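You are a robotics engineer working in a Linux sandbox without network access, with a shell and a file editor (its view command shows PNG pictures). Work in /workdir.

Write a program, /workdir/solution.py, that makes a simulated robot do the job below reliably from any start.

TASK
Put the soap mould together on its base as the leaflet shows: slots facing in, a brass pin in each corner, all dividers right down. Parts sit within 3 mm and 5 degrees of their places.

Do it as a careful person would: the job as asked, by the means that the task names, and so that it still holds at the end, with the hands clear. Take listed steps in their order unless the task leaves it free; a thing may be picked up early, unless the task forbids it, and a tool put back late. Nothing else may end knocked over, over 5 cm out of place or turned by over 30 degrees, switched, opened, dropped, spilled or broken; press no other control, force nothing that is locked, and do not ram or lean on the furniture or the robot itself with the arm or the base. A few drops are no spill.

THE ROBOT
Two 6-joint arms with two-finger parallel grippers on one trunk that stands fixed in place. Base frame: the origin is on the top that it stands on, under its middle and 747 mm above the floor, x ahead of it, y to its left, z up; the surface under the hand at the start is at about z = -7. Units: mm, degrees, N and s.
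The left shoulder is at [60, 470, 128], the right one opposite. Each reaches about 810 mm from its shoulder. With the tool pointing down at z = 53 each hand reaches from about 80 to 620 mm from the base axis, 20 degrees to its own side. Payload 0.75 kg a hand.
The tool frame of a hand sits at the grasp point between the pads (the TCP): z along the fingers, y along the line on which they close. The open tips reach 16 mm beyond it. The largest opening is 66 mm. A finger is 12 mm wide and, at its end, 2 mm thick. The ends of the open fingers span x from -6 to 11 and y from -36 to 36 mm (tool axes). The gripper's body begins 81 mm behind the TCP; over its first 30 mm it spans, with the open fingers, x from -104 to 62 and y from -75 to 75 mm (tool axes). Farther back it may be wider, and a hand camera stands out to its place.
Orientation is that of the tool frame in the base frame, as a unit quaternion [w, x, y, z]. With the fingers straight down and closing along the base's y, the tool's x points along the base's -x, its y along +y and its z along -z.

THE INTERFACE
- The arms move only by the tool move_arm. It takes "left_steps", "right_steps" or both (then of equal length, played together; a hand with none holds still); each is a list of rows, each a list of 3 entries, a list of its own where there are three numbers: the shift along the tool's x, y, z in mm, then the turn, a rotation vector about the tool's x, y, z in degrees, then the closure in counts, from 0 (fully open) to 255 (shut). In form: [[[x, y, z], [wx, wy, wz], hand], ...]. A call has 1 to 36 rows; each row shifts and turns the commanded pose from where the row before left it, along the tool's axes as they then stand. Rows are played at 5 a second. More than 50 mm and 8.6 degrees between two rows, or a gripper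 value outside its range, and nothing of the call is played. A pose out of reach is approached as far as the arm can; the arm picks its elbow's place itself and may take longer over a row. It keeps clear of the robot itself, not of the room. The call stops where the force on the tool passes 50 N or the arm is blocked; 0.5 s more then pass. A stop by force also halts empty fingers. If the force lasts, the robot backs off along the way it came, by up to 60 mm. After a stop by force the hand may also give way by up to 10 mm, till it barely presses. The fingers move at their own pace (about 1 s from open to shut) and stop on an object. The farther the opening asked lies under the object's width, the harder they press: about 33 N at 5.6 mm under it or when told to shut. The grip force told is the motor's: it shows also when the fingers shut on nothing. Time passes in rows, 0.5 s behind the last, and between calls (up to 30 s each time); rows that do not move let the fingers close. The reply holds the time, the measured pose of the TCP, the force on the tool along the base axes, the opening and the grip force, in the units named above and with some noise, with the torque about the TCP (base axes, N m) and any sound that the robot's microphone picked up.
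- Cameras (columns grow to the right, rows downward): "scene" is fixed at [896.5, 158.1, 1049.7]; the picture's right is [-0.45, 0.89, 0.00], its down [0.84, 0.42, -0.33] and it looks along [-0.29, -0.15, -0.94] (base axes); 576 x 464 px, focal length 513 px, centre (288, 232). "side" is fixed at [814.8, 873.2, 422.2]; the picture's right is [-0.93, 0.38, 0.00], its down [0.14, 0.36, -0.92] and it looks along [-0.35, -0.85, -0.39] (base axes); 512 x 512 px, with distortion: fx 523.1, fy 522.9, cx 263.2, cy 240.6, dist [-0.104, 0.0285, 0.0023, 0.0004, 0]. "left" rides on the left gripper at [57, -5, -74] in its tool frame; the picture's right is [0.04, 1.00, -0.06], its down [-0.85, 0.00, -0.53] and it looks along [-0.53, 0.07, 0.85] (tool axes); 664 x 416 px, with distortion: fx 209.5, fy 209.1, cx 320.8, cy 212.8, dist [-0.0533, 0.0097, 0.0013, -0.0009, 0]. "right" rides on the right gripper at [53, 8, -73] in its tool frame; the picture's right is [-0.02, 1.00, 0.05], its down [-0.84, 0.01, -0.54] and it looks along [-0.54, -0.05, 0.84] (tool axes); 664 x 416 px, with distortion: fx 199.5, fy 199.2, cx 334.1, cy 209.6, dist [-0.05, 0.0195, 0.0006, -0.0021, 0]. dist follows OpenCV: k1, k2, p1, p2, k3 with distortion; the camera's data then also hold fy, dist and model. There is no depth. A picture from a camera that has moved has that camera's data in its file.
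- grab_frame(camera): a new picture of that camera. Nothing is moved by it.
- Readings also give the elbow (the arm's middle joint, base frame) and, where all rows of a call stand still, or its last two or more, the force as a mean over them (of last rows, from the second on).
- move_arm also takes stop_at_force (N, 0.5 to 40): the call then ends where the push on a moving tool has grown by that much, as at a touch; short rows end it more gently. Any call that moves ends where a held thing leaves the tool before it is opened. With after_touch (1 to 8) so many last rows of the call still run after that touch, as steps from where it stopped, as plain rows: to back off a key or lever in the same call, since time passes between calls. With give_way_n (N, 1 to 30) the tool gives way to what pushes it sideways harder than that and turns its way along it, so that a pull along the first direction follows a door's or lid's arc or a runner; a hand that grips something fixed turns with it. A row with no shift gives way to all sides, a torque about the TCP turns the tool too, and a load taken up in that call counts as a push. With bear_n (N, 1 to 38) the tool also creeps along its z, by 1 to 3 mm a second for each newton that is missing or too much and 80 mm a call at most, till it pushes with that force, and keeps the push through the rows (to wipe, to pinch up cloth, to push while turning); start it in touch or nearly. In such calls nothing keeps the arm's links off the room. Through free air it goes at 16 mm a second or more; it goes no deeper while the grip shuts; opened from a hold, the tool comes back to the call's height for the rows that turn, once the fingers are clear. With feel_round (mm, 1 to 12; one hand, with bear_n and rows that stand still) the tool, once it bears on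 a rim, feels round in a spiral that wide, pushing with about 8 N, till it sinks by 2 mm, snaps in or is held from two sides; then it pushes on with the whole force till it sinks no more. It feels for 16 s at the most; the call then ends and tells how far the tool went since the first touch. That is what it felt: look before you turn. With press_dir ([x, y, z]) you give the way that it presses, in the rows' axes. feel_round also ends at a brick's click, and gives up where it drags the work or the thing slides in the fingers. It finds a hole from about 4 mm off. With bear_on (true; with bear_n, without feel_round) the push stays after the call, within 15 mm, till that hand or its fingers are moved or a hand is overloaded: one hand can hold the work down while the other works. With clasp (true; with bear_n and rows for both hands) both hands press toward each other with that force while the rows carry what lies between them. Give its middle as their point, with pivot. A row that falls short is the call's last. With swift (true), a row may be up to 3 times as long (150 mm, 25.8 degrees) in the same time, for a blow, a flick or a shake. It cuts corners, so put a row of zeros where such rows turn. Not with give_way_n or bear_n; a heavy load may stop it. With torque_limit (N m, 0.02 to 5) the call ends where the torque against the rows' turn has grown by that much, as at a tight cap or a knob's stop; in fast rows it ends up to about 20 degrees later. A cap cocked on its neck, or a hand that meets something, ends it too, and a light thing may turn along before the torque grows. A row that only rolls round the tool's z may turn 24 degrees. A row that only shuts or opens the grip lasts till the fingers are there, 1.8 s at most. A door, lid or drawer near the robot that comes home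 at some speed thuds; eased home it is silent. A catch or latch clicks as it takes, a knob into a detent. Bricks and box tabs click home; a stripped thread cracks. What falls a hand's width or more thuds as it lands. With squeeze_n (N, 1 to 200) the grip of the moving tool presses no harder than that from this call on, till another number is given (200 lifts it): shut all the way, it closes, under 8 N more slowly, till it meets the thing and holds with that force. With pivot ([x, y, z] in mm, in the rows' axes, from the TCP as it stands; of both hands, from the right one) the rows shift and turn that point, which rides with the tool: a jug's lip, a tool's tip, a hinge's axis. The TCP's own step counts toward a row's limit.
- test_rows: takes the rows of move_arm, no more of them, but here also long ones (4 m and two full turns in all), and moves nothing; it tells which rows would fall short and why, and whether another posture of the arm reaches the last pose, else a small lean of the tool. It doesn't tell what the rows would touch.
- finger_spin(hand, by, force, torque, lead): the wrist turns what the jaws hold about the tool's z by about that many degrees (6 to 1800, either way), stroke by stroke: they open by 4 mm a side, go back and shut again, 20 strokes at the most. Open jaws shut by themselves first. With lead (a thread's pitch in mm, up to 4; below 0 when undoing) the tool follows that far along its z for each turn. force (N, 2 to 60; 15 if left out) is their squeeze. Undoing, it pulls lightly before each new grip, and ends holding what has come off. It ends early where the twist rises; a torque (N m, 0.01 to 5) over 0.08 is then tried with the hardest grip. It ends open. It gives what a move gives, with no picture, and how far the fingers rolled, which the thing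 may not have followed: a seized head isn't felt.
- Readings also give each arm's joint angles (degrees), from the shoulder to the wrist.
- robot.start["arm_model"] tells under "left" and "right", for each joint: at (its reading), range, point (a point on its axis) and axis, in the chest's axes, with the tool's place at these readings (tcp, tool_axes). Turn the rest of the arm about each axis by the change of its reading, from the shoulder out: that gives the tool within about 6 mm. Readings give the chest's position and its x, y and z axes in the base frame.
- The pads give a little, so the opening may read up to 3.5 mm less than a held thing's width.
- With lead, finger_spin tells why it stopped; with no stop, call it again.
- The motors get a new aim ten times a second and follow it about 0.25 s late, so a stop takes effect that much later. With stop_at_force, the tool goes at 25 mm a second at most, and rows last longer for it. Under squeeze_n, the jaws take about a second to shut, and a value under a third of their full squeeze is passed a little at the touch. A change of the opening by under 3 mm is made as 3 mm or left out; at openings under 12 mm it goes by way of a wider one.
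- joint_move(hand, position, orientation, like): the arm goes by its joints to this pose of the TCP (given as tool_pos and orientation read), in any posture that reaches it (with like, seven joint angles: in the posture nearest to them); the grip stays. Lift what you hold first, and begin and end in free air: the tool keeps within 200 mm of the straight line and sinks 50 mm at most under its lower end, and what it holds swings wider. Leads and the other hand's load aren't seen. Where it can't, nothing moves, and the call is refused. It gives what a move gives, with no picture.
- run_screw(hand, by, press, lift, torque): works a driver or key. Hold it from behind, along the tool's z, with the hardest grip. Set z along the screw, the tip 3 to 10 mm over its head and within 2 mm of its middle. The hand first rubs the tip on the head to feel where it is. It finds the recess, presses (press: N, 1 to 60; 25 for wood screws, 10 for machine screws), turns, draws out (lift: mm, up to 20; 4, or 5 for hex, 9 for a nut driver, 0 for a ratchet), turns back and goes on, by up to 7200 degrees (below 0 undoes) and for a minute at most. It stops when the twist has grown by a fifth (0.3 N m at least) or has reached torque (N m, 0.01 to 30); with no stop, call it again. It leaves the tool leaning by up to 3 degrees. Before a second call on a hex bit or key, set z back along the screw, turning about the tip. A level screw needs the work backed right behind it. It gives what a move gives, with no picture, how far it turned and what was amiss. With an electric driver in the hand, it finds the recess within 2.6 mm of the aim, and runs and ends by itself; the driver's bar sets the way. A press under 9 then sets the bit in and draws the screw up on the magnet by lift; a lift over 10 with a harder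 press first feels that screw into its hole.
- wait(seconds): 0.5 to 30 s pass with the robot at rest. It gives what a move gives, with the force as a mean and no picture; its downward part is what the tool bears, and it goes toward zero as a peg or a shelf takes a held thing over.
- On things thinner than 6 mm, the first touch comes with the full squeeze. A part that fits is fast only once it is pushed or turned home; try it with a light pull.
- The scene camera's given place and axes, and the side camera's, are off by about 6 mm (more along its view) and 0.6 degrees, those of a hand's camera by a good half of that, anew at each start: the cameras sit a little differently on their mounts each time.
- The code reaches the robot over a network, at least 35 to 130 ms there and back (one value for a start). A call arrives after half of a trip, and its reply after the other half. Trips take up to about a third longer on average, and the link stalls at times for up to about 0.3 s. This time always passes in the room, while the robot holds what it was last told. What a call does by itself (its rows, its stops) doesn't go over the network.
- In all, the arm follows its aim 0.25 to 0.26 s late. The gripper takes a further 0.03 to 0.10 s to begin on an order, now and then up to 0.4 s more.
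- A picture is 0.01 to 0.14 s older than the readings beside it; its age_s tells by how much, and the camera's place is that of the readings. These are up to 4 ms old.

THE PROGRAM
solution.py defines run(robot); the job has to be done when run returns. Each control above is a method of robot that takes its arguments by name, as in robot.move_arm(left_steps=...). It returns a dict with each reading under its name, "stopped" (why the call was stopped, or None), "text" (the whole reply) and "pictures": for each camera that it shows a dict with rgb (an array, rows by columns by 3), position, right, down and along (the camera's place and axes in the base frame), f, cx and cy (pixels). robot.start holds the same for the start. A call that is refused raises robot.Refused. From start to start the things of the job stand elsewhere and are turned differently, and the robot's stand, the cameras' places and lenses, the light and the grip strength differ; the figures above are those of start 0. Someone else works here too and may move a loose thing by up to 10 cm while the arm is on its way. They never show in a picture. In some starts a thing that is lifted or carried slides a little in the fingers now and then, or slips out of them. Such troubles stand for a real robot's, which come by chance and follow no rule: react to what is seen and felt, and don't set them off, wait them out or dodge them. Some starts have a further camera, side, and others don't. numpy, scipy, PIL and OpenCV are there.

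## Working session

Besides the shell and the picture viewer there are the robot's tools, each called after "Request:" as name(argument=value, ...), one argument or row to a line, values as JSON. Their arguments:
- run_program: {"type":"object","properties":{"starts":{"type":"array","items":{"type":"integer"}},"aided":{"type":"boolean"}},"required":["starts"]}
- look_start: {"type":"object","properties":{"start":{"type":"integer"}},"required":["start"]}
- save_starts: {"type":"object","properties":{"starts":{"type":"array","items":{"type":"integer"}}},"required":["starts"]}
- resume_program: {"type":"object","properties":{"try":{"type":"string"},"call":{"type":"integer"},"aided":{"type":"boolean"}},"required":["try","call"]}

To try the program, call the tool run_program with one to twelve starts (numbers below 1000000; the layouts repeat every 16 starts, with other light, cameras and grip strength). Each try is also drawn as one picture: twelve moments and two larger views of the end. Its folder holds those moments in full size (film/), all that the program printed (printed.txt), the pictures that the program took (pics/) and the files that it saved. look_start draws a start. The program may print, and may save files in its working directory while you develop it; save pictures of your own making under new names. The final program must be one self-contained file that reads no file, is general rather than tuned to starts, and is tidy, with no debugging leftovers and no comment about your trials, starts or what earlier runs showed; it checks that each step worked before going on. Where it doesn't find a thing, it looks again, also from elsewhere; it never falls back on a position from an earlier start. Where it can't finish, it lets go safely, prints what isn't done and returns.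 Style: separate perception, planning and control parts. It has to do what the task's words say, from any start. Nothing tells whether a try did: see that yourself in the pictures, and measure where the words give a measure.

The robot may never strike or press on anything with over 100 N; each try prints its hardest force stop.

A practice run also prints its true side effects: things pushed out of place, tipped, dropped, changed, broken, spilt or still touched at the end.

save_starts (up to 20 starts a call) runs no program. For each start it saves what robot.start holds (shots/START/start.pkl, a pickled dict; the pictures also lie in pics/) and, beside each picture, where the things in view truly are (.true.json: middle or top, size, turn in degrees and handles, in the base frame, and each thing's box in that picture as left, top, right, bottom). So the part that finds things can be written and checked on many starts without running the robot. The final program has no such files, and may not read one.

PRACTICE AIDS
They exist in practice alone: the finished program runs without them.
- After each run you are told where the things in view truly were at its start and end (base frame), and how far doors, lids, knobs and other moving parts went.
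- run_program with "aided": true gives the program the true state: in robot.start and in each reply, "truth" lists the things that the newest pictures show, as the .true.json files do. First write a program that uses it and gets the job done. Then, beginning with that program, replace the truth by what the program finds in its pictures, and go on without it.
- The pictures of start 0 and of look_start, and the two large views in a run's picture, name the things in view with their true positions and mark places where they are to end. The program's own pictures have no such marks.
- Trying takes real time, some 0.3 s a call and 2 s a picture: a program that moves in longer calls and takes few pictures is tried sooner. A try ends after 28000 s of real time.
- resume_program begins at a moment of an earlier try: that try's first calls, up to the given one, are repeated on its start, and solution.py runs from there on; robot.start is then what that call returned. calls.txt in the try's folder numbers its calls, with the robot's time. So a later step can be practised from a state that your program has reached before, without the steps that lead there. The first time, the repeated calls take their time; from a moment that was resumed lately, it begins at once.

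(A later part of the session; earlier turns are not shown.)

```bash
                             for holding in [self.holding_costs(transfer)] for seat in seats]
            built += [Node(seat.kind, seat.pose, world.shapes[seat.kind]) for seat in seats]
        self.target = self.best_pose()

    def holding_costs(self, transfer):
        parts = self.world.of_kind(transfer.kind)
        costs = [transfer.to_hold(part, surroundings(self.world, *parts)) for part in parts]
        return np.min(costs + [np.full((2, len(transfer.grasps.poses)), 6)], 0)

    @staticmethod
    def seat_options(transfer, seat, holding, terrain):
        """The tool poses, in the base's frame, that fill a seat, their costs for each arm, and the lift."""
        able = np.isfinite(transfer.grasps.seating)
        grasps, turns = transfer.grasps[able], transfer.turns[::3 if seat.kind == PIN else 1]
        tools = seat.local @ turns[:, None] @ grasps.poses
        crowding = terrain.crowding(seat.world.base.pose @ tools, grasps.widths[0], grasps.widths[0] + 8)
        costs = 1.5 * crowding + grasps.seating + holding[:, None, able]
        return tools[np.isfinite(crowding)], costs[:, np.isfinite(crowding)], transfer.lift

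    def costs(self, poses):
        """For each pose of the base, the cost of filling all seats."""
        total = np.zeros(len(poses))
        for tools, costs, lift in self.options:
            each = [(1.5 * reach(arm, poses[:, None] @ tools, lift) + cost).min(1, initial=25)
                    for arm, cost in zip(self.arms, costs)]
            total += np.minimum(*each)
        return total

    def distance(self, poses, pose):
        turned = np.radians(wrap(heading(poses) - heading(pose)))
        return np.hypot(length((poses - pose)[..., :2, 3]), self.GYRATION * turned)

    def excess(self, poses):
        """How much of the allowed shift or turn is used up."""
        return np.maximum(length((poses - self.home)[..., :2, 3]) / self.MOST_SHIFT,
                          np.abs(wrap(heading(poses) - heading(self.home))) / self.MOST_TURN)

    def clear(self, poses, margin):
        return self.terrain.headroom(apply(poses, self.footprint), margin) > 0

    def best_pose(self):
        steps = np.linspace(-0.97, 0.97, 9)
        x, y, yaw = combinations(steps * self.MOST_SHIFT, steps * self.MOST_SHIFT, steps * self.MOST_TURN)
        poses = shift(x, y) @ self.home @ turn('z', yaw)
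        poses = poses[(self.excess(poses) <= 1) & (x <= 10) & (self.clear(poses, 8) | (self.excess(poses) < 0.01))]
        nearness = np.exp(-(self.distance(poses[:, None], poses) / 11) ** 2)
        return poses[(nearness @ self.costs(poses) / nearness.sum(1) + self.distance(poses, self.home) / 60).argmin()]

    def good_enough(self):
        now, best = self.costs(np.array([self.world.base.pose, self.target]))
        return self.excess(self.world.base.pose) < 1.13 and now < best + 2.5

    def drags(self, grasps, pulls):
        """The poses that the base runs through when a point of it is pulled along a straight line."""
        poses = [np.broadcast_to(self.world.base.pose, grasps.shape)]
        for _ in range(5):
            lever = np.cross(UP, (poses[-1] @ grasps - poses[-1])[:, :3, 3])
            swing = np.sum(lever * pulls / 5, 1) / (self.GYRATION ** 2 + length(lever) ** 2)
            poses.append(move(pulls / 5 - lever * swing[:, None]) @ poses[-1] @ turn('z', np.degrees(swing)))
        return np.stack(poses[1:], 1)

    def next_drag(self):
        """The arm, its grasp on the rim and the base's poses for the drag that comes closest to the target."""
        base, scale = self.world.base.pose, self.world.scale
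        side, along, lean, flip = combinations(range(4), np.linspace(-1, 1, 9), (-35, -20, 0, 20, 35), (0, 180))
        grasps = (turn('z', 90 * side) @ shift(0, np.where(side % 2, 135.5, 88.5) * scale)
                  @ pinch(along * np.where(side % 2, 66, 115) * scale, 7 + np.abs(lean) / 25, lean, flip))
        best, least = None, self.distance(base, self.target) - 2
        for arm in self.arms:
            costs = 8 * approach_costs(arm, base @ grasps, np.full(len(grasps), 11), 11, self.terrain, 30)
            g, x, y = combinations(np.flatnonzero(np.isfinite(costs)), *[np.arange(-15, 16, 7.5)] * 2)
            paths = self.drags(grasps[g], (self.target @ grasps[g] - base @ grasps[g])[:, :3, 3] * (1, 1, 0)
                               + np.c_[x, y, 0 * x])
            ends = paths[:, -1]
            costs = (costs[g] + np.abs(lean[g]) / 12 + 8 * reach(arm, ends @ grasps[g], 30)
                     + self.distance(ends, self.target) + 60 * np.maximum(self.excess(ends) - 1, 0)
                     + 3 * np.sum(~self.clear(paths, 2), 1))
            if costs.min(initial=np.inf) < least:
                least, best = costs.min(), (arm, grasps[g[costs.argmin()]], paths[costs.argmin()])
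        return best
''')
sub('src/a_geometry.py',"from dataclasses import dataclass\n","from collections import namedtuple\nfrom dataclasses import dataclass, replace\n","from scipy.spatial.transform","from scipy.spatial import ConvexHull\nfrom scipy.spatial.transform")
sub('src/f_world.py','class Seat:','''class Body(Node):
    """A thing on the table, with the tool poses at which picking it up has failed."""

    def __init__(self, kind, pose, shape):
        super().__init__(kind, pose, shape)
        self.failed_picks = []


class Seat:''',"self.bodies.append(Node(","self.bodies.append(Body(")
p='src/h_control.py'
sub(p,"""        self.tool = Node('hand', np.eye(4))
        self.offsets, self.load, self.opening = np.zeros(6), None, FULL_OPENING
""","""        self.root = Node('correction by sight', np.eye(4))
        self.tool = Node('hand', np.eye(4), parent=self.root)
        self.offsets, self.opening = np.zeros(6), FULL_OPENING
        self.load = self.grasp = None
""","""        self.width = reply[f'{self.side}_width']
        self.tool.pose = self.linkage.tool(self.joints)
""","""        self.width = reply[f'{self.side}_width']
        self.tool.local, self.tool.shape = self.linkage.tool(self.joints), hand_shape(round(self.width))
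""","""mount
        self.tool.pose = self.linkage.tool(self.joints)
""","""mount
        self.tool.local = self.linkage.tool(self.joints)

    def posture(self, poses):
        return self.linkage.joints(inverse(self.root.pose) @ poses)
""","        path = []\n","        path, self.root.pose = [], np.eye(4)\n",
"""        self.follow(self.linkage.joints(between(self.tool.pose, pose, shares)), 0.35 * free)
""","""        path = self.posture(between(self.tool.pose, pose, shares))
        if np.abs(np.diff([self.joints, *path], axis=0)).max() > 25 or path[:, 2].min() < JOINT_RANGE[2, 0] - 12:
            raise Trouble(f'the {self.side} arm cannot go straight there')
        self.follow(path, 0.35 * free)

    def rise(self, height):
        \"\"\"Goes straight up, as far as the arm's reach allows.\"\"\"
        poses = shift(z=np.arange(height, 0, -5)) @ self.tool.pose
        path = self.posture(poses)
        fine = (np.abs(path - self.joints).max(1) < 50) & (path[:, 2] > JOINT_RANGE[2, 0] - 6)
        if fine.any():
            self.slide(poses[fine][0], 8, False)

    def haul(self, poses):
        \"\"\"Pulls something heavy along a path, making up for the lag that it causes.\"\"\"
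        drift, path = self.drift, self.posture(poses)
        self.follow(np.vstack([np.linspace(a, b, 4)[1:] for a, b in itertools.pairwise([self.joints, *path])]), 0.7)
        if 3 < self.miss(poses[-1]) < 30:
            self.follow(path[[-1, -1]], 0)
        self.drift = drift
        self.relax()
""","tolerance=0.4):","tolerance=0.9):","for _ in range(5):","for _ in range(4):")
open(p,'a').write('''
    def holds(self, width):
        return max(width - 3.5, 0.3 * width) < self.width < width + 3

    def take(self, part, grasp):
        """Shuts the fingers on a part, which centres it between the pads."""
        self.grip(0)
        if not self.holds(grasp.widths):
            self.grip(opening_for(max(grasp.widths, self.width), 8))
            raise Trouble(f'the {part.kind} is not between the fingers')
        part.ride_on(self.tool)
        part.local = from_twist(to_twist(part.local @ grasp.poses) * (1, 0, 1, 0, 1, 0)) @ inverse(grasp.poses)
        self.load, self.grasp = part, grasp

    def check_load(self):
        if not self.holds(self.grasp.widths):
            raise Trouble(f'the {self.load.kind} has slipped out')

    def let_go(self, slack=8):
        if self.load is not None and self.load.parent is self.tool:
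            self.load.ride_on(None)
        self.load = self.grasp = None
        self.grip(opening_for(self.width + 1, slack))
''')
EOF
cat > src/f_world2.py <<'EOF'

ARM_SPREAD = np.array([1.8, 1.8, 1.8, 0.4, 0.4, 0.4])
GRIP_SPREAD = np.array([1.5, 0.4, 1.5, 1.0, 2.5, 0.7])
GUIDE_SPREAD = np.array([0.5, 0.5, 0.2, 0.7, 0.1, 0.2])


def on_table(body, shift_spread, turn_spread, tilt_spread=0.01):
    """The freedom of a thing that rests on something level."""
    rise_spread = 0.01 + 0.4 * tilt_spread
    return Freedom(body, (shift_spread, shift_spread, rise_spread, tilt_spread, tilt_spread, turn_spread),
                   move(body.centre))


def in_grip(arm, factor=1.0):
    return Freedom(arm.load, GRIP_SPREAD * factor, arm.tool.pose @ move(PAD))


class Eyes:
    """Takes pictures and brings the world's model into line with them."""

    def __init__(self, robot, world, arms):
        self.robot, self.world, self.arms = robot, world, arms
        self.overhead = Node('camera', camera_pose(robot.start['pictures']['scene']))

    def picture(self, camera):
        return self.robot.grab_frame(camera=camera)['pictures'][camera]

    def scene(self):
        return View(self.picture('scene'), self.overhead)

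    def of(self, arm):
        return HandView(self.picture(arm.side), arm)

    def outlines(self, views, wanted):
        return [Outline(view, self.world.bodies + [arm.tool for arm in self.arms if arm is not view.arm], wanted, 3)
                for view in views]

    def watch(self, arms, anchors, subject, others=(), arrived=False):
        """Places the hands by the anchors and fits the freedoms; gives the evidence for subject and anchors."""
        views = [self.of(arm) for arm in arms]
        roots = [Freedom(arm.root, ARM_SPREAD * (1 if arrived else 0.4), arm.tool.pose) for arm in arms]
        if arrived:
            for outline, root in zip(self.outlines(views, anchors), roots):
                search([outline], root, 16)
                refine([outline], [root], (2, 1.5))
        search(self.outlines(views, [subject.node]), subject, 20)
        for widths in ((2.5, 1.8), (1.2, 0.9, 0.7)):
            outlines = self.outlines(views, anchors + [subject.node])
            refine(outlines, [subject, *roots, *others], widths)
        anchored = [o.support()[np.isin(o.owner, [o.bodies.index(body) for body in anchors])] for o in outlines]
        return evidence(outlines, subject.node), np.concatenate(anchored + [[0]]).mean()

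    def register(self, view):
        """Places one picture's camera by the known things in it."""
        camera = Freedom(view.camera, ARM_SPREAD)
        refine([Outline(view, self.world.bodies, self.world.of_kind(*THICKNESS, *SEATS)[1:])], [camera],
               (3, 2, 1.5, 1))

    def review(self, views):
        """Checks the known parts against new pictures, forgets those that are gone and looks for what is missing."""
        world = self.world
        for part in world.of_kind(*SEATS):
            rest = [body for body in world.bodies if body is not part]
            close = [view for view in best_views(views, rest, part, 5) if length(view.eye - part.centre) < 450]
            if close and examine(views, rest, part) < 0.36:
                world.bodies.remove(part)
        self.find_missing(views)

    def find_missing(self, views):
        for fallen, kind in [*itertools.product((False, True), SLABS), (False, PIN)]:
            if self.world.missing(kind):
                find(kind, self.world.missing(kind), views, self.world, fallen)
EOF
cat > src/i_skills.py <<'EOF'

# Half the length of what has to fit between two guides, and how far outward a part is aimed at first.
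FIT_LENGTH = {SHORT_WALL: 65.6, LONG_DIVIDER: 116.5, CROSS_DIVIDER: 69.4}
OUTWARD = {LONG_WALL: 1.4, SHORT_WALL: 1.8}


def entry_path(kind, height, end):
    """A part's poses over its seat while it enters. A close fit goes in with one end first."""
    y = -OUTWARD.get(kind, 0)
    if kind not in FIT_LENGTH:
        return [shift(0, y, height + 4), shift(0, y, max(height - 12, 1.5))]
    tilt = turn('y', end * np.degrees(3.7 / FIT_LENGTH[kind]))
    return [shift(-2.2 * end, y, height + 7) @ tilt, shift(-2.2 * end, y, height) @ tilt,
            shift(2.0 * end, y, height) @ tilt, shift(2.0 * end, y, height - 5), shift(0, y, height - 12)]


class Hands:
    """What the two arms can do together."""

    def __init__(self, world, arms, eyes):
        self.world, self.arms, self.eyes = world, arms, eyes

    def other(self, arm):
        return self.arms[1 - self.arms.index(arm)]

    def terrain(self):
        return surroundings(self.world, *[arm.load for arm in self.arms])

    def route(self, arm, goal, terrain=None):
        other = self.other(arm)
        return route(arm, goal, terrain or self.terrain(), loaded_balls(other, other.joints))

    def go(self, arm, goal, terrain=None):
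        arm.travel(self.route(arm, goal, terrain)[0])
        if arm.load is not None:
            arm.check_load()

    def park(self, arm, terrain=None):
        if arm.miss(parked(arm)) > 40:
            self.go(arm, parked(arm), terrain)

    def neighbours(self, part):
        near = [body for body in self.world.of_kind(*SLABS) if length(body.centre - part.centre) < 150]
        return [body for body in self.world.stands + near if body is not part]

    def pick(self, arm, part, grasp):
        def look(spread, arrived=False):
            freedom = on_table(part, spread, spread * (2 if part.kind == PIN else 0.7), spread / 2)
            if self.eyes.watch([arm], self.neighbours(part), freedom, arrived=arrived)[0] < 0.35:
                raise Trouble(f'the {part.kind} is not where it was')

        def over(height):
            tool = part.pose @ grasp.poses
            return move(height * unit(UP - tool[2, 1] * tool[:3, 1])) @ tool

        self.park(self.other(arm))
        arm.opening = opening_for(grasp.widths, 30)
        self.go(arm, shift(z=35) @ over(0))
        look(2.5, True)
        part.failed_picks.append(over(0))
        arm.opening = opening_for(grasp.widths, SLACK[part.kind])
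        arm.settle(over(18 if part.kind == PIN else 26))
        look(1)
        arm.settle(over(15 if part.kind == PIN else 24))
        tips = apply(over(0), fingertip_shape(round(arm.opening)).corners)
        grounded = surroundings(self.world, part).headroom(tips, 0) < 2
        arm.slide(over(-1.2 * grounded), 6, False)
        if arm.miss(over(0)) > 1.5 and not grounded:
            arm.slide(over(0), 6, False)
        if arm.miss(over(0)) > 6:
            raise Trouble(f'something is in the way of the {part.kind}')
        arm.take(part, grasp)
        arm.rise(60)
        arm.check_load()
        part.failed_picks.pop()
        self.eyes.watch([arm], [part], in_grip(arm))

    def hand_over(self, giver, taker, meeting, grasp):
        part = giver.load

        def look(arrived=False):
            if self.eyes.watch([giver, taker], [part], in_grip(giver, 1.5), arrived=arrived)[0] < 0.25:
                raise Trouble(f'the {part.kind} is not seen in the hand')

        self.park(taker)
        self.go(giver, meeting @ inverse(part.local))
        taker.opening = opening_for(grasp.widths, 22)
        self.go(taker, part.pose @ backed_off(grasp.poses))
        look(True)
        taker.settle(part.pose @ backed_off(grasp.poses, 28), 1.5)
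        look()
        taker.settle(part.pose @ grasp.poses, 1.2)
        giver.check_load()
        held = inverse(part.local)
        taker.take(part, grasp)
        giver.let_go(18)
        giver.slide(giver.tool.pose @ inverse(held) @ backed_off(held), 12)
        self.park(giver)
        self.eyes.watch([taker], [part], in_grip(taker))

    def post_watcher(self, worker, seat):
        """Brings the free hand to where it sees the work; gives the hands that can look."""
        watcher, terrain = self.other(worker), self.terrain()
        watcher.opening = FULL_OPENING
        for tool in lookouts(watcher, worker, seat, terrain)[:12]:
            corners, room = self.route(watcher, tool, terrain)
            if room > 20:
                watcher.travel(corners)
                return [worker, watcher]
        return [worker]

    def watch_mould(self, arms, seat, subject, arrived=False):
        mould = [body for body in self.world.mould if body is not subject.node]
        others = [Freedom(body, GUIDE_SPREAD) for body in mould if body.kind == GUIDE[seat.kind]]
        seen, anchored = self.eyes.watch(arms, mould, subject, others + [on_table(mould[0], 0.6, 0.2)], arrived)
        if anchored < 0.4 or seen < 0.25:
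            raise Trouble(f'the {subject.node.kind} or the mould is not where it should be')

    def insert(self, arm, seat):
        part, height = arm.load, ENTRY[seat.kind] * self.world.scale

        def tool(offset):
            return seat.mating_pose() @ offset @ inverse(part.local)

        def look(factor=1.0, arrived=False):
            arm.check_load()
            self.watch_mould(onlookers, seat, in_grip(arm, factor), arrived)
            return seat.misfit(part)[1]

        self.park(self.other(arm))
        self.go(arm, tool(shift(z=height + 14)))
        onlookers = self.post_watcher(arm, seat)
        look(1.5, True)
        for end in (1, -1, 1, -1):
            hover, *path = entry_path(seat.kind, height, end)
            for _ in range(3):
                arm.settle(tool(hover))
                look(0.6)
                if arm.miss(tool(hover)) < 1.3:
                    break
            for offset in path:
                arm.slide(tool(offset), 2.5, False)
            if look(1.5) < path[-1][2, 3] + min(7, height / 2) and self.lower(arm, seat, tool, look):
                break
            arm.rise(height + 12 - seat.relative(part)[2, 3])
            look(1.5)
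        else:
            raise Trouble(f'the {part.kind} does not go in')
        arm.let_go()
        part.ride_on(self.world.base)
        arm.rise(40)
        self.watch_mould(onlookers, seat, Freedom(part, (1, 1, 1.5, 1.5, 1, 0.7)))
        self.park(self.other(arm))

    @staticmethod
    def lower(arm, seat, tool, look):
        """Takes an entered part right down, rocking it gently where it sticks; tells whether it went."""
        y = -OUTWARD.get(seat.kind, 0)
        if seat.relative(arm.load)[2, 3] > 5:
            arm.slide(tool(shift(0, y, 3)), 4, False)
        arm.slide(tool(shift(0, -0.3 * y, -1.5)), 2, False)
        above = look()
        for force in (2, 4, 8):
            if above > 0.9:
                rocking = np.array([(0, 0), (0, 1), (1, 0), (0, -0.5), (-1, 0), (0, 1), (0, 0)]) * (1 + force / 4)
                arm.press(np.repeat(np.c_[rocking, np.full(7, -force)], 2, 0) @ seat.pose[:3, :3].T)
                above = look(1.5)
        arm.relax()
        return above < 2.5

    def put_down(self, arm, pose):
        part = arm.load
        self.go(arm, shift(z=30) @ pose @ inverse(part.local))
        self.eyes.watch([arm], self.world.stands, in_grip(arm), arrived=True)
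        arm.settle(shift(z=6) @ pose @ inverse(part.local))
        arm.slide(shift(z=-2) @ pose @ inverse(part.local), 2, False)
        arm.relax()
        arm.let_go(14)
        part.pose = shift(z=pose[2, 3] - part.pose[2, 3]) @ part.pose
        arm.rise(45)
        if self.eyes.watch([arm], self.world.stands, on_table(part, 1.5, 1, 0.5))[0] < 0.35:
            raise Trouble(f'the {part.kind} did not stay where it was put')

    def drag_base(self, arm, grasp, poses):
        base = self.world.base
        steps = inverse(base.pose) @ poses

        def look(shift_spread, turn_spread):
            if self.eyes.watch([arm], self.world.stands, on_table(base, shift_spread, turn_spread))[0] < 0.35:
                raise Trouble('the base is not where it should be')

        self.park(self.other(arm))
        arm.opening = 22 * self.world.scale
        self.go(arm, shift(z=30) @ base.pose @ grasp)
        look(3, 1)
        arm.settle(shift(z=11) @ base.pose @ grasp)
        arm.slide(shift(z=-2) @ base.pose @ grasp, 4, False)
        arm.grip(0)
        if arm.holds(10 * self.world.scale):
            held = inverse(base.pose) @ arm.tool.pose
            arm.haul(base.pose @ steps @ held)
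            base.pose = base.pose @ steps[-1]
            base.pose = move((arm.tool.pose - base.pose @ held)[:3, 3] * (1, 1, 0)) @ base.pose
        arm.let_go(10)
        arm.rise(70)
        look(7, 4)
EOF
cat > src/j_job.py <<'EOF'

# ======================================================================================================
# The job
# ======================================================================================================


class Job:
    def __init__(self, robot):
        self.world = World()
        self.arms = [Arm(robot, side) for side in ('left', 'right')]
        self.eyes = Eyes(robot, self.world, self.arms)
        self.hands = Hands(self.world, self.arms, self.eyes)
        self.transfers = {}
        self.focus = np.zeros(3)

    def nearest_arm(self, point):
        return min(self.arms, key=lambda arm: length(arm.linkage.shoulder - point))

    def unknown_terrain(self):
        """The obstacles while a part may stand anywhere."""
        return Terrain(self.world.table + 75, self.world.bodies)

    def survey(self):
        world = self.world
        for arm in self.arms:
            arm.travel([arm.linkage.joints(parked(arm))])
        scene = self.eyes.scene()
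        world.resize(rough_scale([scene], world.table))
        for kind in (LEAFLET, BASE, WALL_BOARD, PIN_BOARD):
            if not find(kind, 1, [scene], world):
                raise Trouble(f'the {kind} is not seen')
        views, terrain = [], self.unknown_terrain()
        for arm in self.arms:
            board = min(world.of_kind(WALL_BOARD, PIN_BOARD), key=lambda b: length(b.centre - arm.linkage.shoulder))
            for target, count in ((board, 4), (world.base, 5)):
                for tool in calibration_poses(arm, target.centre, terrain, count):
                    arm.opening = (FULL_OPENING, FULL_OPENING, 20)[len(views) % 3]
                    self.hands.go(arm, tool, terrain)
                    views.append(self.eyes.of(arm))
            self.hands.park(arm, terrain)
        if not Calibration(world, self.arms, [scene], views).run():
            raise Trouble('the pictures do not agree with one another')
        self.eyes.find_missing([scene] + views)
        self.transfers = {kind: Transfers(kind, world, self.arms) for kind in SEATS}

    def look_around(self, target, count=3):
        arm, terrain, views = self.nearest_arm(target), self.unknown_terrain(), []
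        arm.opening = FULL_OPENING
        for tool in search_poses(arm, target, terrain, count):
            self.hands.go(arm, tool, terrain)
            views.append(self.eyes.of(arm))
            self.eyes.register(views[-1])
        self.hands.park(arm, terrain)
        return views

    def take_stock(self, first):
        """Looks at a place, and then at others for as long as a part is missing."""
        world = self.world
        for arm in sorted(self.arms, key=lambda arm: -length(arm.tool.pose[:3, 3] - first)):
            self.hands.park(arm, self.unknown_terrain())
        pins = apply(world.of_kind(PIN_BOARD)[0].pose, (70, 0, 0))
        views = [self.eyes.scene()]
        for target in (first, pins, *(body.pose[:3, 3] for body in world.stands)):
            views += self.look_around(np.r_[target[:2], world.table + 20])
            self.eyes.review(views)
            if not any(map(world.missing, SEATS)):
                break

    def draw_base(self):
        mover = BaseMover(self.world, self.arms, self.transfers.values())
        for _ in range(5):
            drag = None if mover.good_enough() else mover.next_drag()
            if drag is None:
                break
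            self.hands.drag_base(*drag)

    def pick(self, plan):
        if not np.isfinite(plan.cost):
            raise Trouble(f'no {plan.part.kind} can be reached')
        self.focus = plan.part.centre
        plan.part.pose = plan.part.pose @ plan.turn
        self.hands.pick(plan.arm, plan.part, plan.grasp)

    def set_aside(self, part):
        plan = self.transfers[part.kind].best_pick([part], [])
        self.pick(plan)
        spot = free_spot(plan.arm, self.world, [arm.linkage.shoulder for arm in self.arms])
        if spot is None:
            raise Trouble(f'there is no room for the {part.kind}')
        self.hands.put_down(plan.arm, spot)

    def fill_one(self, kind):
        """Brings one part of a kind into a free seat, or clears the way to one."""
        world, transfers = self.world, self.transfers[kind]
        parts, seats = world.loose(kind), world.free_seats(kind)
        if not parts:
            raise Trouble(f'no {kind} is seen')
        plan = transfers.best_pick(parts, seats)
        if plan.cost > 3 and kind == PIN and world.loose(*SLABS):
            unhindered = transfers.best_pick(parts, seats, world.loose(*SLABS))
            if unhindered.cost + 2 < plan.cost:
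                self.set_aside(min(world.loose(*SLABS), key=lambda slab: slab.shape.distance(
                    apply(inverse(slab.pose), [unhindered.part.centre]))[0]))
                return
        self.pick(plan)
        arm = plan.arm
        for _ in range(5):
            step = transfers.next_move(arm, seats)
            if isinstance(step, Seating):
                plan.part.pose = plan.part.pose @ inverse(step.turn)
                self.hands.insert(arm, step.seat)
                return
            if step is None:
                break
            self.hands.hand_over(*step)
            arm = step.taker
        raise Trouble(f'the {kind} cannot be brought to its place')

    def recover(self):
        for arm in self.arms:
            if arm.load is not None:
                self.focus = arm.load.centre
                if arm.holds(arm.grasp.widths):
                    raise Trouble('still holding')
                self.world.bodies.remove(arm.load)
                arm.let_go()
            arm.rise(40)
        self.take_stock(self.focus)

    def assemble(self):
        self.survey()
        if any(map(self.world.missing, SEATS)):
            self.take_stock(apply(self.world.of_kind(PIN_BOARD)[0].pose, (70, 0, 0)))
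        self.draw_base()
        troubles = 0
        while troubles < 6 and (kind := next(filter(self.world.free_seats, SEATS), None)):
            try:
                self.fill_one(kind)
            except Trouble as trouble:
                print(trouble)
                troubles += 1
                self.recover()
        for arm in self.arms:
            self.hands.park(arm)


def run(robot):
    try:
        Job(robot).assemble()
    except Trouble as trouble:
        print('Not done:', trouble)
EOF
python - <<'EOF'
from ed import *
sub('src/f_world.py','    def loose(self','''    def missing(self, kind):
        return len(SEATS[kind]) - len(self.of_kind(kind))

    def loose(self''')
sub('src/g_planning2.py',"PAD = np.array([3.4, 0.0, 8.5])\n","")
sub('src/b_models.py',"FINGERTIP = 14.5\n","FINGERTIP = 14.5\nPAD = np.array([3.4, 0.0, 8.5])\n")
sub('src/f_world2.py',"self.world.of_kind(*THICKNESS, *SEATS)[1:])], [camera],\n               (3, 2, 1.5, 1))","self.world.stands + self.world.of_kind(*SLABS))], [camera],\n               (3, 2, 1.5, 1))")
EOF
cat > dev/z_trace.py <<'EOF'

import sys as _sys; _sys.path.insert(0,'/workdir/dev')
exec(open('/workdir/dev/trace_body.py').read())
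EOF
cat > dev/trace_body.py <<'EOF'
# dev tracing: wraps the program's classes; writes log.txt, overlays oNNN.jpg and snapshots sNNN.pkl
import pickle,time,traceback,functools
np.set_printoptions(precision=1,suppress=True,linewidth=250,floatmode='fixed')
_S=dict(n=0,calls=0,clock=0,truth=None,job=None,seat=None,depth=0,outl=None); _LOG=open('log.txt','w')
def _f(v): return '['+' '.join(f'{x:.1f}' for x in np.ravel(v))+']'
def _log(*a): print(f"{_S['calls']:4d} {_S['clock']:5.0f}"+' '*_S['depth'],*[_f(x) if isinstance(x,(np.ndarray,tuple)) else f'{x:.2f}' if isinstance(x,(float,np.floating)) else x for x in a],file=_LOG,flush=True)
def _draw(o,sc=2):
    v=o.view; im=cv2.resize(v.rgb[...,::-1].astype(np.uint8),None,fx=sc,fy=sc,interpolation=cv2.INTER_CUBIC)
    if len(o):
        sp=o.support(); px,_=o.update()
        for p,s in zip(px,sp): cv2.circle(im,tuple(((p+.5)*sc*16-8).astype(int).tolist()),16,(0,255,0) if s>.5 else (255,0,255),-1,cv2.LINE_AA,4)
    return im
class _Robot:
    def __init__(s,r): s.r=r; s.start=r.start; s.Refused=r.Refused
    def __getattr__(s,name):
        if name.startswith('__'): raise AttributeError(name)
        def call(**k):
            r=getattr(s.r,name)(**k); _S['calls']+=1; _S['clock']=r.get('clock',_S['clock'])
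            if r.get('truth'): _S['truth']=r['truth']
            if name=='grab_frame': _S.setdefault('pics',[]).append(r['pictures'][k['camera']])
            else:
                odd=[l for l in r['text'].split('\n') if any(w in l.lower() for w in('sound','heard','thud','click','stop','short'))]
                if odd: _log('!!',' | '.join(odd)[:300])
            return r
        return call
class _P(pickle.Pickler):
    def persistent_id(s,o):
        if isinstance(o,_Robot): return 'robot'
        if isinstance(o,Transfers): return 'transfers'
        if isinstance(o,Shape): return 'shape'
    def reducer_override(s,o):
        if isinstance(o,type) and globals().get(o.__name__) is o and o.__name__ in('Node','Body','Arm','World','Seat','Eyes','Hands','Job','Linkage','Grasps','Freedom'): return eval,(f"__import__('sys')._classes['{o.__name__}']",)
        return NotImplemented
class _U(pickle.Unpickler):
    def persistent_load(s,i): return _S.get('robot') if i=='robot' else None
def _save(name,obj):
    try: _P(open(name,'wb')).dump(obj)
    except Exception as e: _log('save failed',repr(e))
def _restore(name):
    import sys; sys._classes=globals(); o=_U(open(name,'rb')).load(); job=o[0] if isinstance(o,tuple) else o; job.world.resize(job.world.scale)
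    for a in job.arms: a.tool.shape=hand_shape(round(a.width))
    return o
def _short(x):
    if isinstance(x,Arm): return x.side
    if isinstance(x,Seat): _S['seat']=x; return f'seat({x.kind} {x.place[0]:.0f},{x.place[1]:.0f})'
    if isinstance(x,Node): return f'{x.kind}@{_f(x.centre)}'
    if isinstance(x,Grasps): return f'g(pad{_f(apply(x.poses,PAD))} z{_f(x.poses[:3,2])} x{_f(x.poses[:3,0])} w{x.widths:.1f})'
    if isinstance(x,np.ndarray) and x.shape[-2:]==(4,4): x=x.reshape(-1,4,4)[-1]; return f'{_f(x[:3,3])}/{heading(x):.0f}/{angle_between(x[:3,2],UP):.0f}'
    if isinstance(x,np.ndarray): return _f(x)
    if isinstance(x,tuple) and hasattr(x,'cost'): return f'cost {x.cost:.1f}'
    return str(x)[:30] if isinstance(x,(str,int,float)) else ''
def _wrap(cls,name,after=None,before=None):
    if not hasattr(cls,name): return
    f=getattr(cls,name)
    def g(self,*a,**k):
        if before: before(self,*a)
        _log(name.upper(),*map(_short,a)); _S['depth']+=1
        try: r=f(self,*a,**k)
        except Trouble as e:
            if not hasattr(e,'told'): e.told=1; _log('TROUBLE',e)
            raise
        finally: _S['depth']-=1
        if after: after(self,r,*a)
        return r
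    setattr(cls,name,g)
_w0,_o0=Eyes.watch,Eyes.outlines
def _outl(self,*a): _S['outl']=r=_o0(self,*a); return r
def _watch(self,arms,anchors,subject,*a,**k):
    _S['n']+=1; n=_S['n']; _S['pics']=[]; _save(f's{n:03d}.pkl',(_S['job'],arms,anchors,subject,a,k,_S['calls'])); r=_w0(self,arms,anchors,subject,*a,**k)
    cv2.imwrite(f'o{n:03d}.jpg',np.hstack([_draw(o) for o in _S['outl']])); b=subject.node; s=_S['seat']
    rel=('rel',to_twist(s.relative(b))) if s is not None and s.kind==b.kind and length(s.relative(b)[:2,3])<15 else ()
    _log(f'o{n:03d}',f'ev {r[0]:.2f} {r[1]:.2f} d',subject.twist,'root',*[(x.tool.pose-x.tool.local)[:3,3] for x in arms],*rel); return r
Eyes.watch,Eyes.outlines=_watch,_outl
def _state(job,*a): _log('  known:',' '.join(f"{b.kind[0]}{b.kind.split()[-1][0]}({b.centre[0]:.0f},{b.centre[1]:.0f},{b.centre[2]:.0f};{angle_between(b.pose[:3,2],UP):.0f})" for b in job.world.bodies))
def _sheet(self,r,views):
    _S['n']+=1; ims=[cv2.resize(_draw(Outline(v,self.world.bodies),1),(664,416)) for v in views[:1]+views[1:][-5:]]; ims+=[ims[0]*0]*(6-len(ims))
    cv2.imwrite(f"o{_S['n']:03d}.jpg",np.vstack([np.hstack(ims[:3]),np.hstack(ims[3:])])); _log(f"o{_S['n']:03d} missing",[k for k in SEATS if self.world.missing(k)])
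def _chk(job,*a): _save(f"job{_S['calls']}.pkl",job)
for _n in('pick','hand_over','insert','put_down','drag_base','push_down','nudge'): _wrap(Hands,_n)
_wrap(Hands,'post_watcher',lambda s,r,w,seat:_log('  dist',[round(length((x.tool.pose@x.mount)[:3,3]-seat.pose[:3,3])) for x in r],'q',w.joints))
_wrap(Job,'survey',_state); _wrap(Job,'take_stock',_state,_chk); _wrap(Job,'fill_one',None,_chk); _wrap(Job,'pick'); _wrap(Job,'draw_base',lambda j,r:_log('  base',_short(j.world.base.pose)),_chk); _wrap(Eyes,'find_missing',_sheet)
_wrap(BaseMover,'best_pose',lambda m,r:_log('  home',_short(m.home),'target',_short(r),m.costs(np.array([m.home,r]))))
_wrap(Arm,'take',lambda a,r,p,g:_log('  width',a.width,'inhand',to_twist(p.local@g.poses)))
_p0=Arm.press
def _press(self,f,*a,**k): z=self.tool.pose[:3,3]; _p0(self,f,*a,**k); _log('press',np.min(np.array(f)[:,2]),'moved',self.tool.pose[:3,3]-z)
Arm.press=_press
_i0=Job.__init__
def _init(self,robot):
    _i0(self,robot); _S['job']=self
    if robot.start.get('clock',0)>0:
        name=open('/workdir/dev/resume.txt').read().strip(); self.__dict__.update(_restore(name).__dict__); self.transfers={k:Transfers(k,self.world,self.arms) for k in SEATS}
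        _S['calls']=int(name.split('job')[-1][:-4]); Job.survey=lambda s:None
        if len(self.world.mould)>1: Job.draw_base=lambda s:None
Job.__init__=_init
_run0=run
def run(robot):
    t=time.process_time(); _S['robot']=_Robot(robot)
    try: _run0(_S['robot'])
    except Exception: _log(traceback.format_exc()); print('CRASH',traceback.format_exc()[-300:])
    w=_S['job'].world
    if w.of_kind(BASE): _log('END cpu',round(time.process_time()-t),' '.join(s.kind[0]+s.kind.split()[-1][0]+(_f(s.misfit(s.occupant)) if s.occupant else '-') for s in w.seats))
EOF
python build.py dev/z_trace.py
cat > dev/t_dry.py <<'EOF'
# dry run of the job logic with an ideal robot and no vision
from sv import *
import lib
def dry(st):
    w,arms,fv,hv=load(st); w.bodies=[]
    for k,P in pickle.load(open(f'v/parts{st}.pkl','rb')): w.add(k,P)
    job=Job(arms[0].robot); job.world=job.eyes.world=job.hands.world=w; job.arms[:]=arms; rows=[0]; out=[]
    def follow(s,path,learning=0): s.reading=np.array(path[-1])-s.offsets; s.calibrate(s.offsets,s.mount); rows[0]+=len(path)+4
    Arm.follow=follow; Arm.play=lambda s,*a,**k:None; Arm.holds=lambda s,w:True; Eyes.watch=lambda s,*a,**k:(1,1)
    def wrapped(n):
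        f=getattr(job.hands,n)
        def g(*a):
            r=f(*a)
            if n=='route':
                if r[1]<15: out.append(f'room{r[1]:.0f}')
            elif n=='post_watcher': out.append(f'w{length((r[-1].tool.pose@r[-1].mount)[:3,3]-a[0].load.centre):.0f}' if len(r)>1 else 'NOWATCH')
            else: out.append({'pick':'| '+a[1].kind[0] if n=='pick' else '','hand_over':'H','insert':'','put_down':'ASIDE','drag_base':'DRAG'}[n]+a[0].side[0].upper())
            return r
        setattr(job.hands,n,g)
    for n in('pick','hand_over','put_down','drag_base','post_watcher','route'): wrapped(n)
    t=time.time(); job.transfers={k:Transfers(k,w,arms) for k in SEATS}; job.draw_base(); out.append(f'{time.time()-t:.0f}s')
    try:
        for k in SEATS:
            while w.loose(k): job.fill_one(k)
    except Trouble as e: out.append(f'TROUBLE {e}')
    print(st,' '.join(out),'rows',rows[0],f'{time.time()-t:.0f}s')
for st in map(int,sys.argv[1:]): dry(st)
EOF
export OMP_NUM_THREADS=1 OPENBLAS_NUM_THREADS=1; (python dev/t_dry.py 16 & python dev/t_dry.py 23; wait) 2>&1 | tail -20
```

```text
16 DRAGL 13s | lR w175 | lR HR w175 | sR w225 | sR HR w175 | pL w167 | pL w168 | pL HL w176 | pL w167 | lR w176 | cL w171 | cL w125 | cL w139 | cL w139 rows 3165 31s
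23 DRAGL 13s | lR w177 | lR HR w181 | sR HR w177 | sR HR w282 | pL w171 | pL w220 | pL w171 | cL ASIDEL | pL HL w171 | lR w143 | cL w223 | cL w218 | cL w174 | cL w174 rows 3391 34s
```

```bash
cd /workdir && wc -l src/*.py dev/z_trace.py dev/trace_body.py
```

```text
   201 src/a_geometry.py
   201 src/b_models.py
   355 src/c_vision.py
   118 src/d_calibration.py
   270 src/e_finding.py
   110 src/f_world.py
    72 src/f_world2.py
   194 src/g_planning.py
   318 src/g_planning2.py
   185 src/h_control.py
   206 src/i_skills.py
   151 src/j_job.py
     3 dev/z_trace.py
   101 dev/trace_body.py
  2485 total
```

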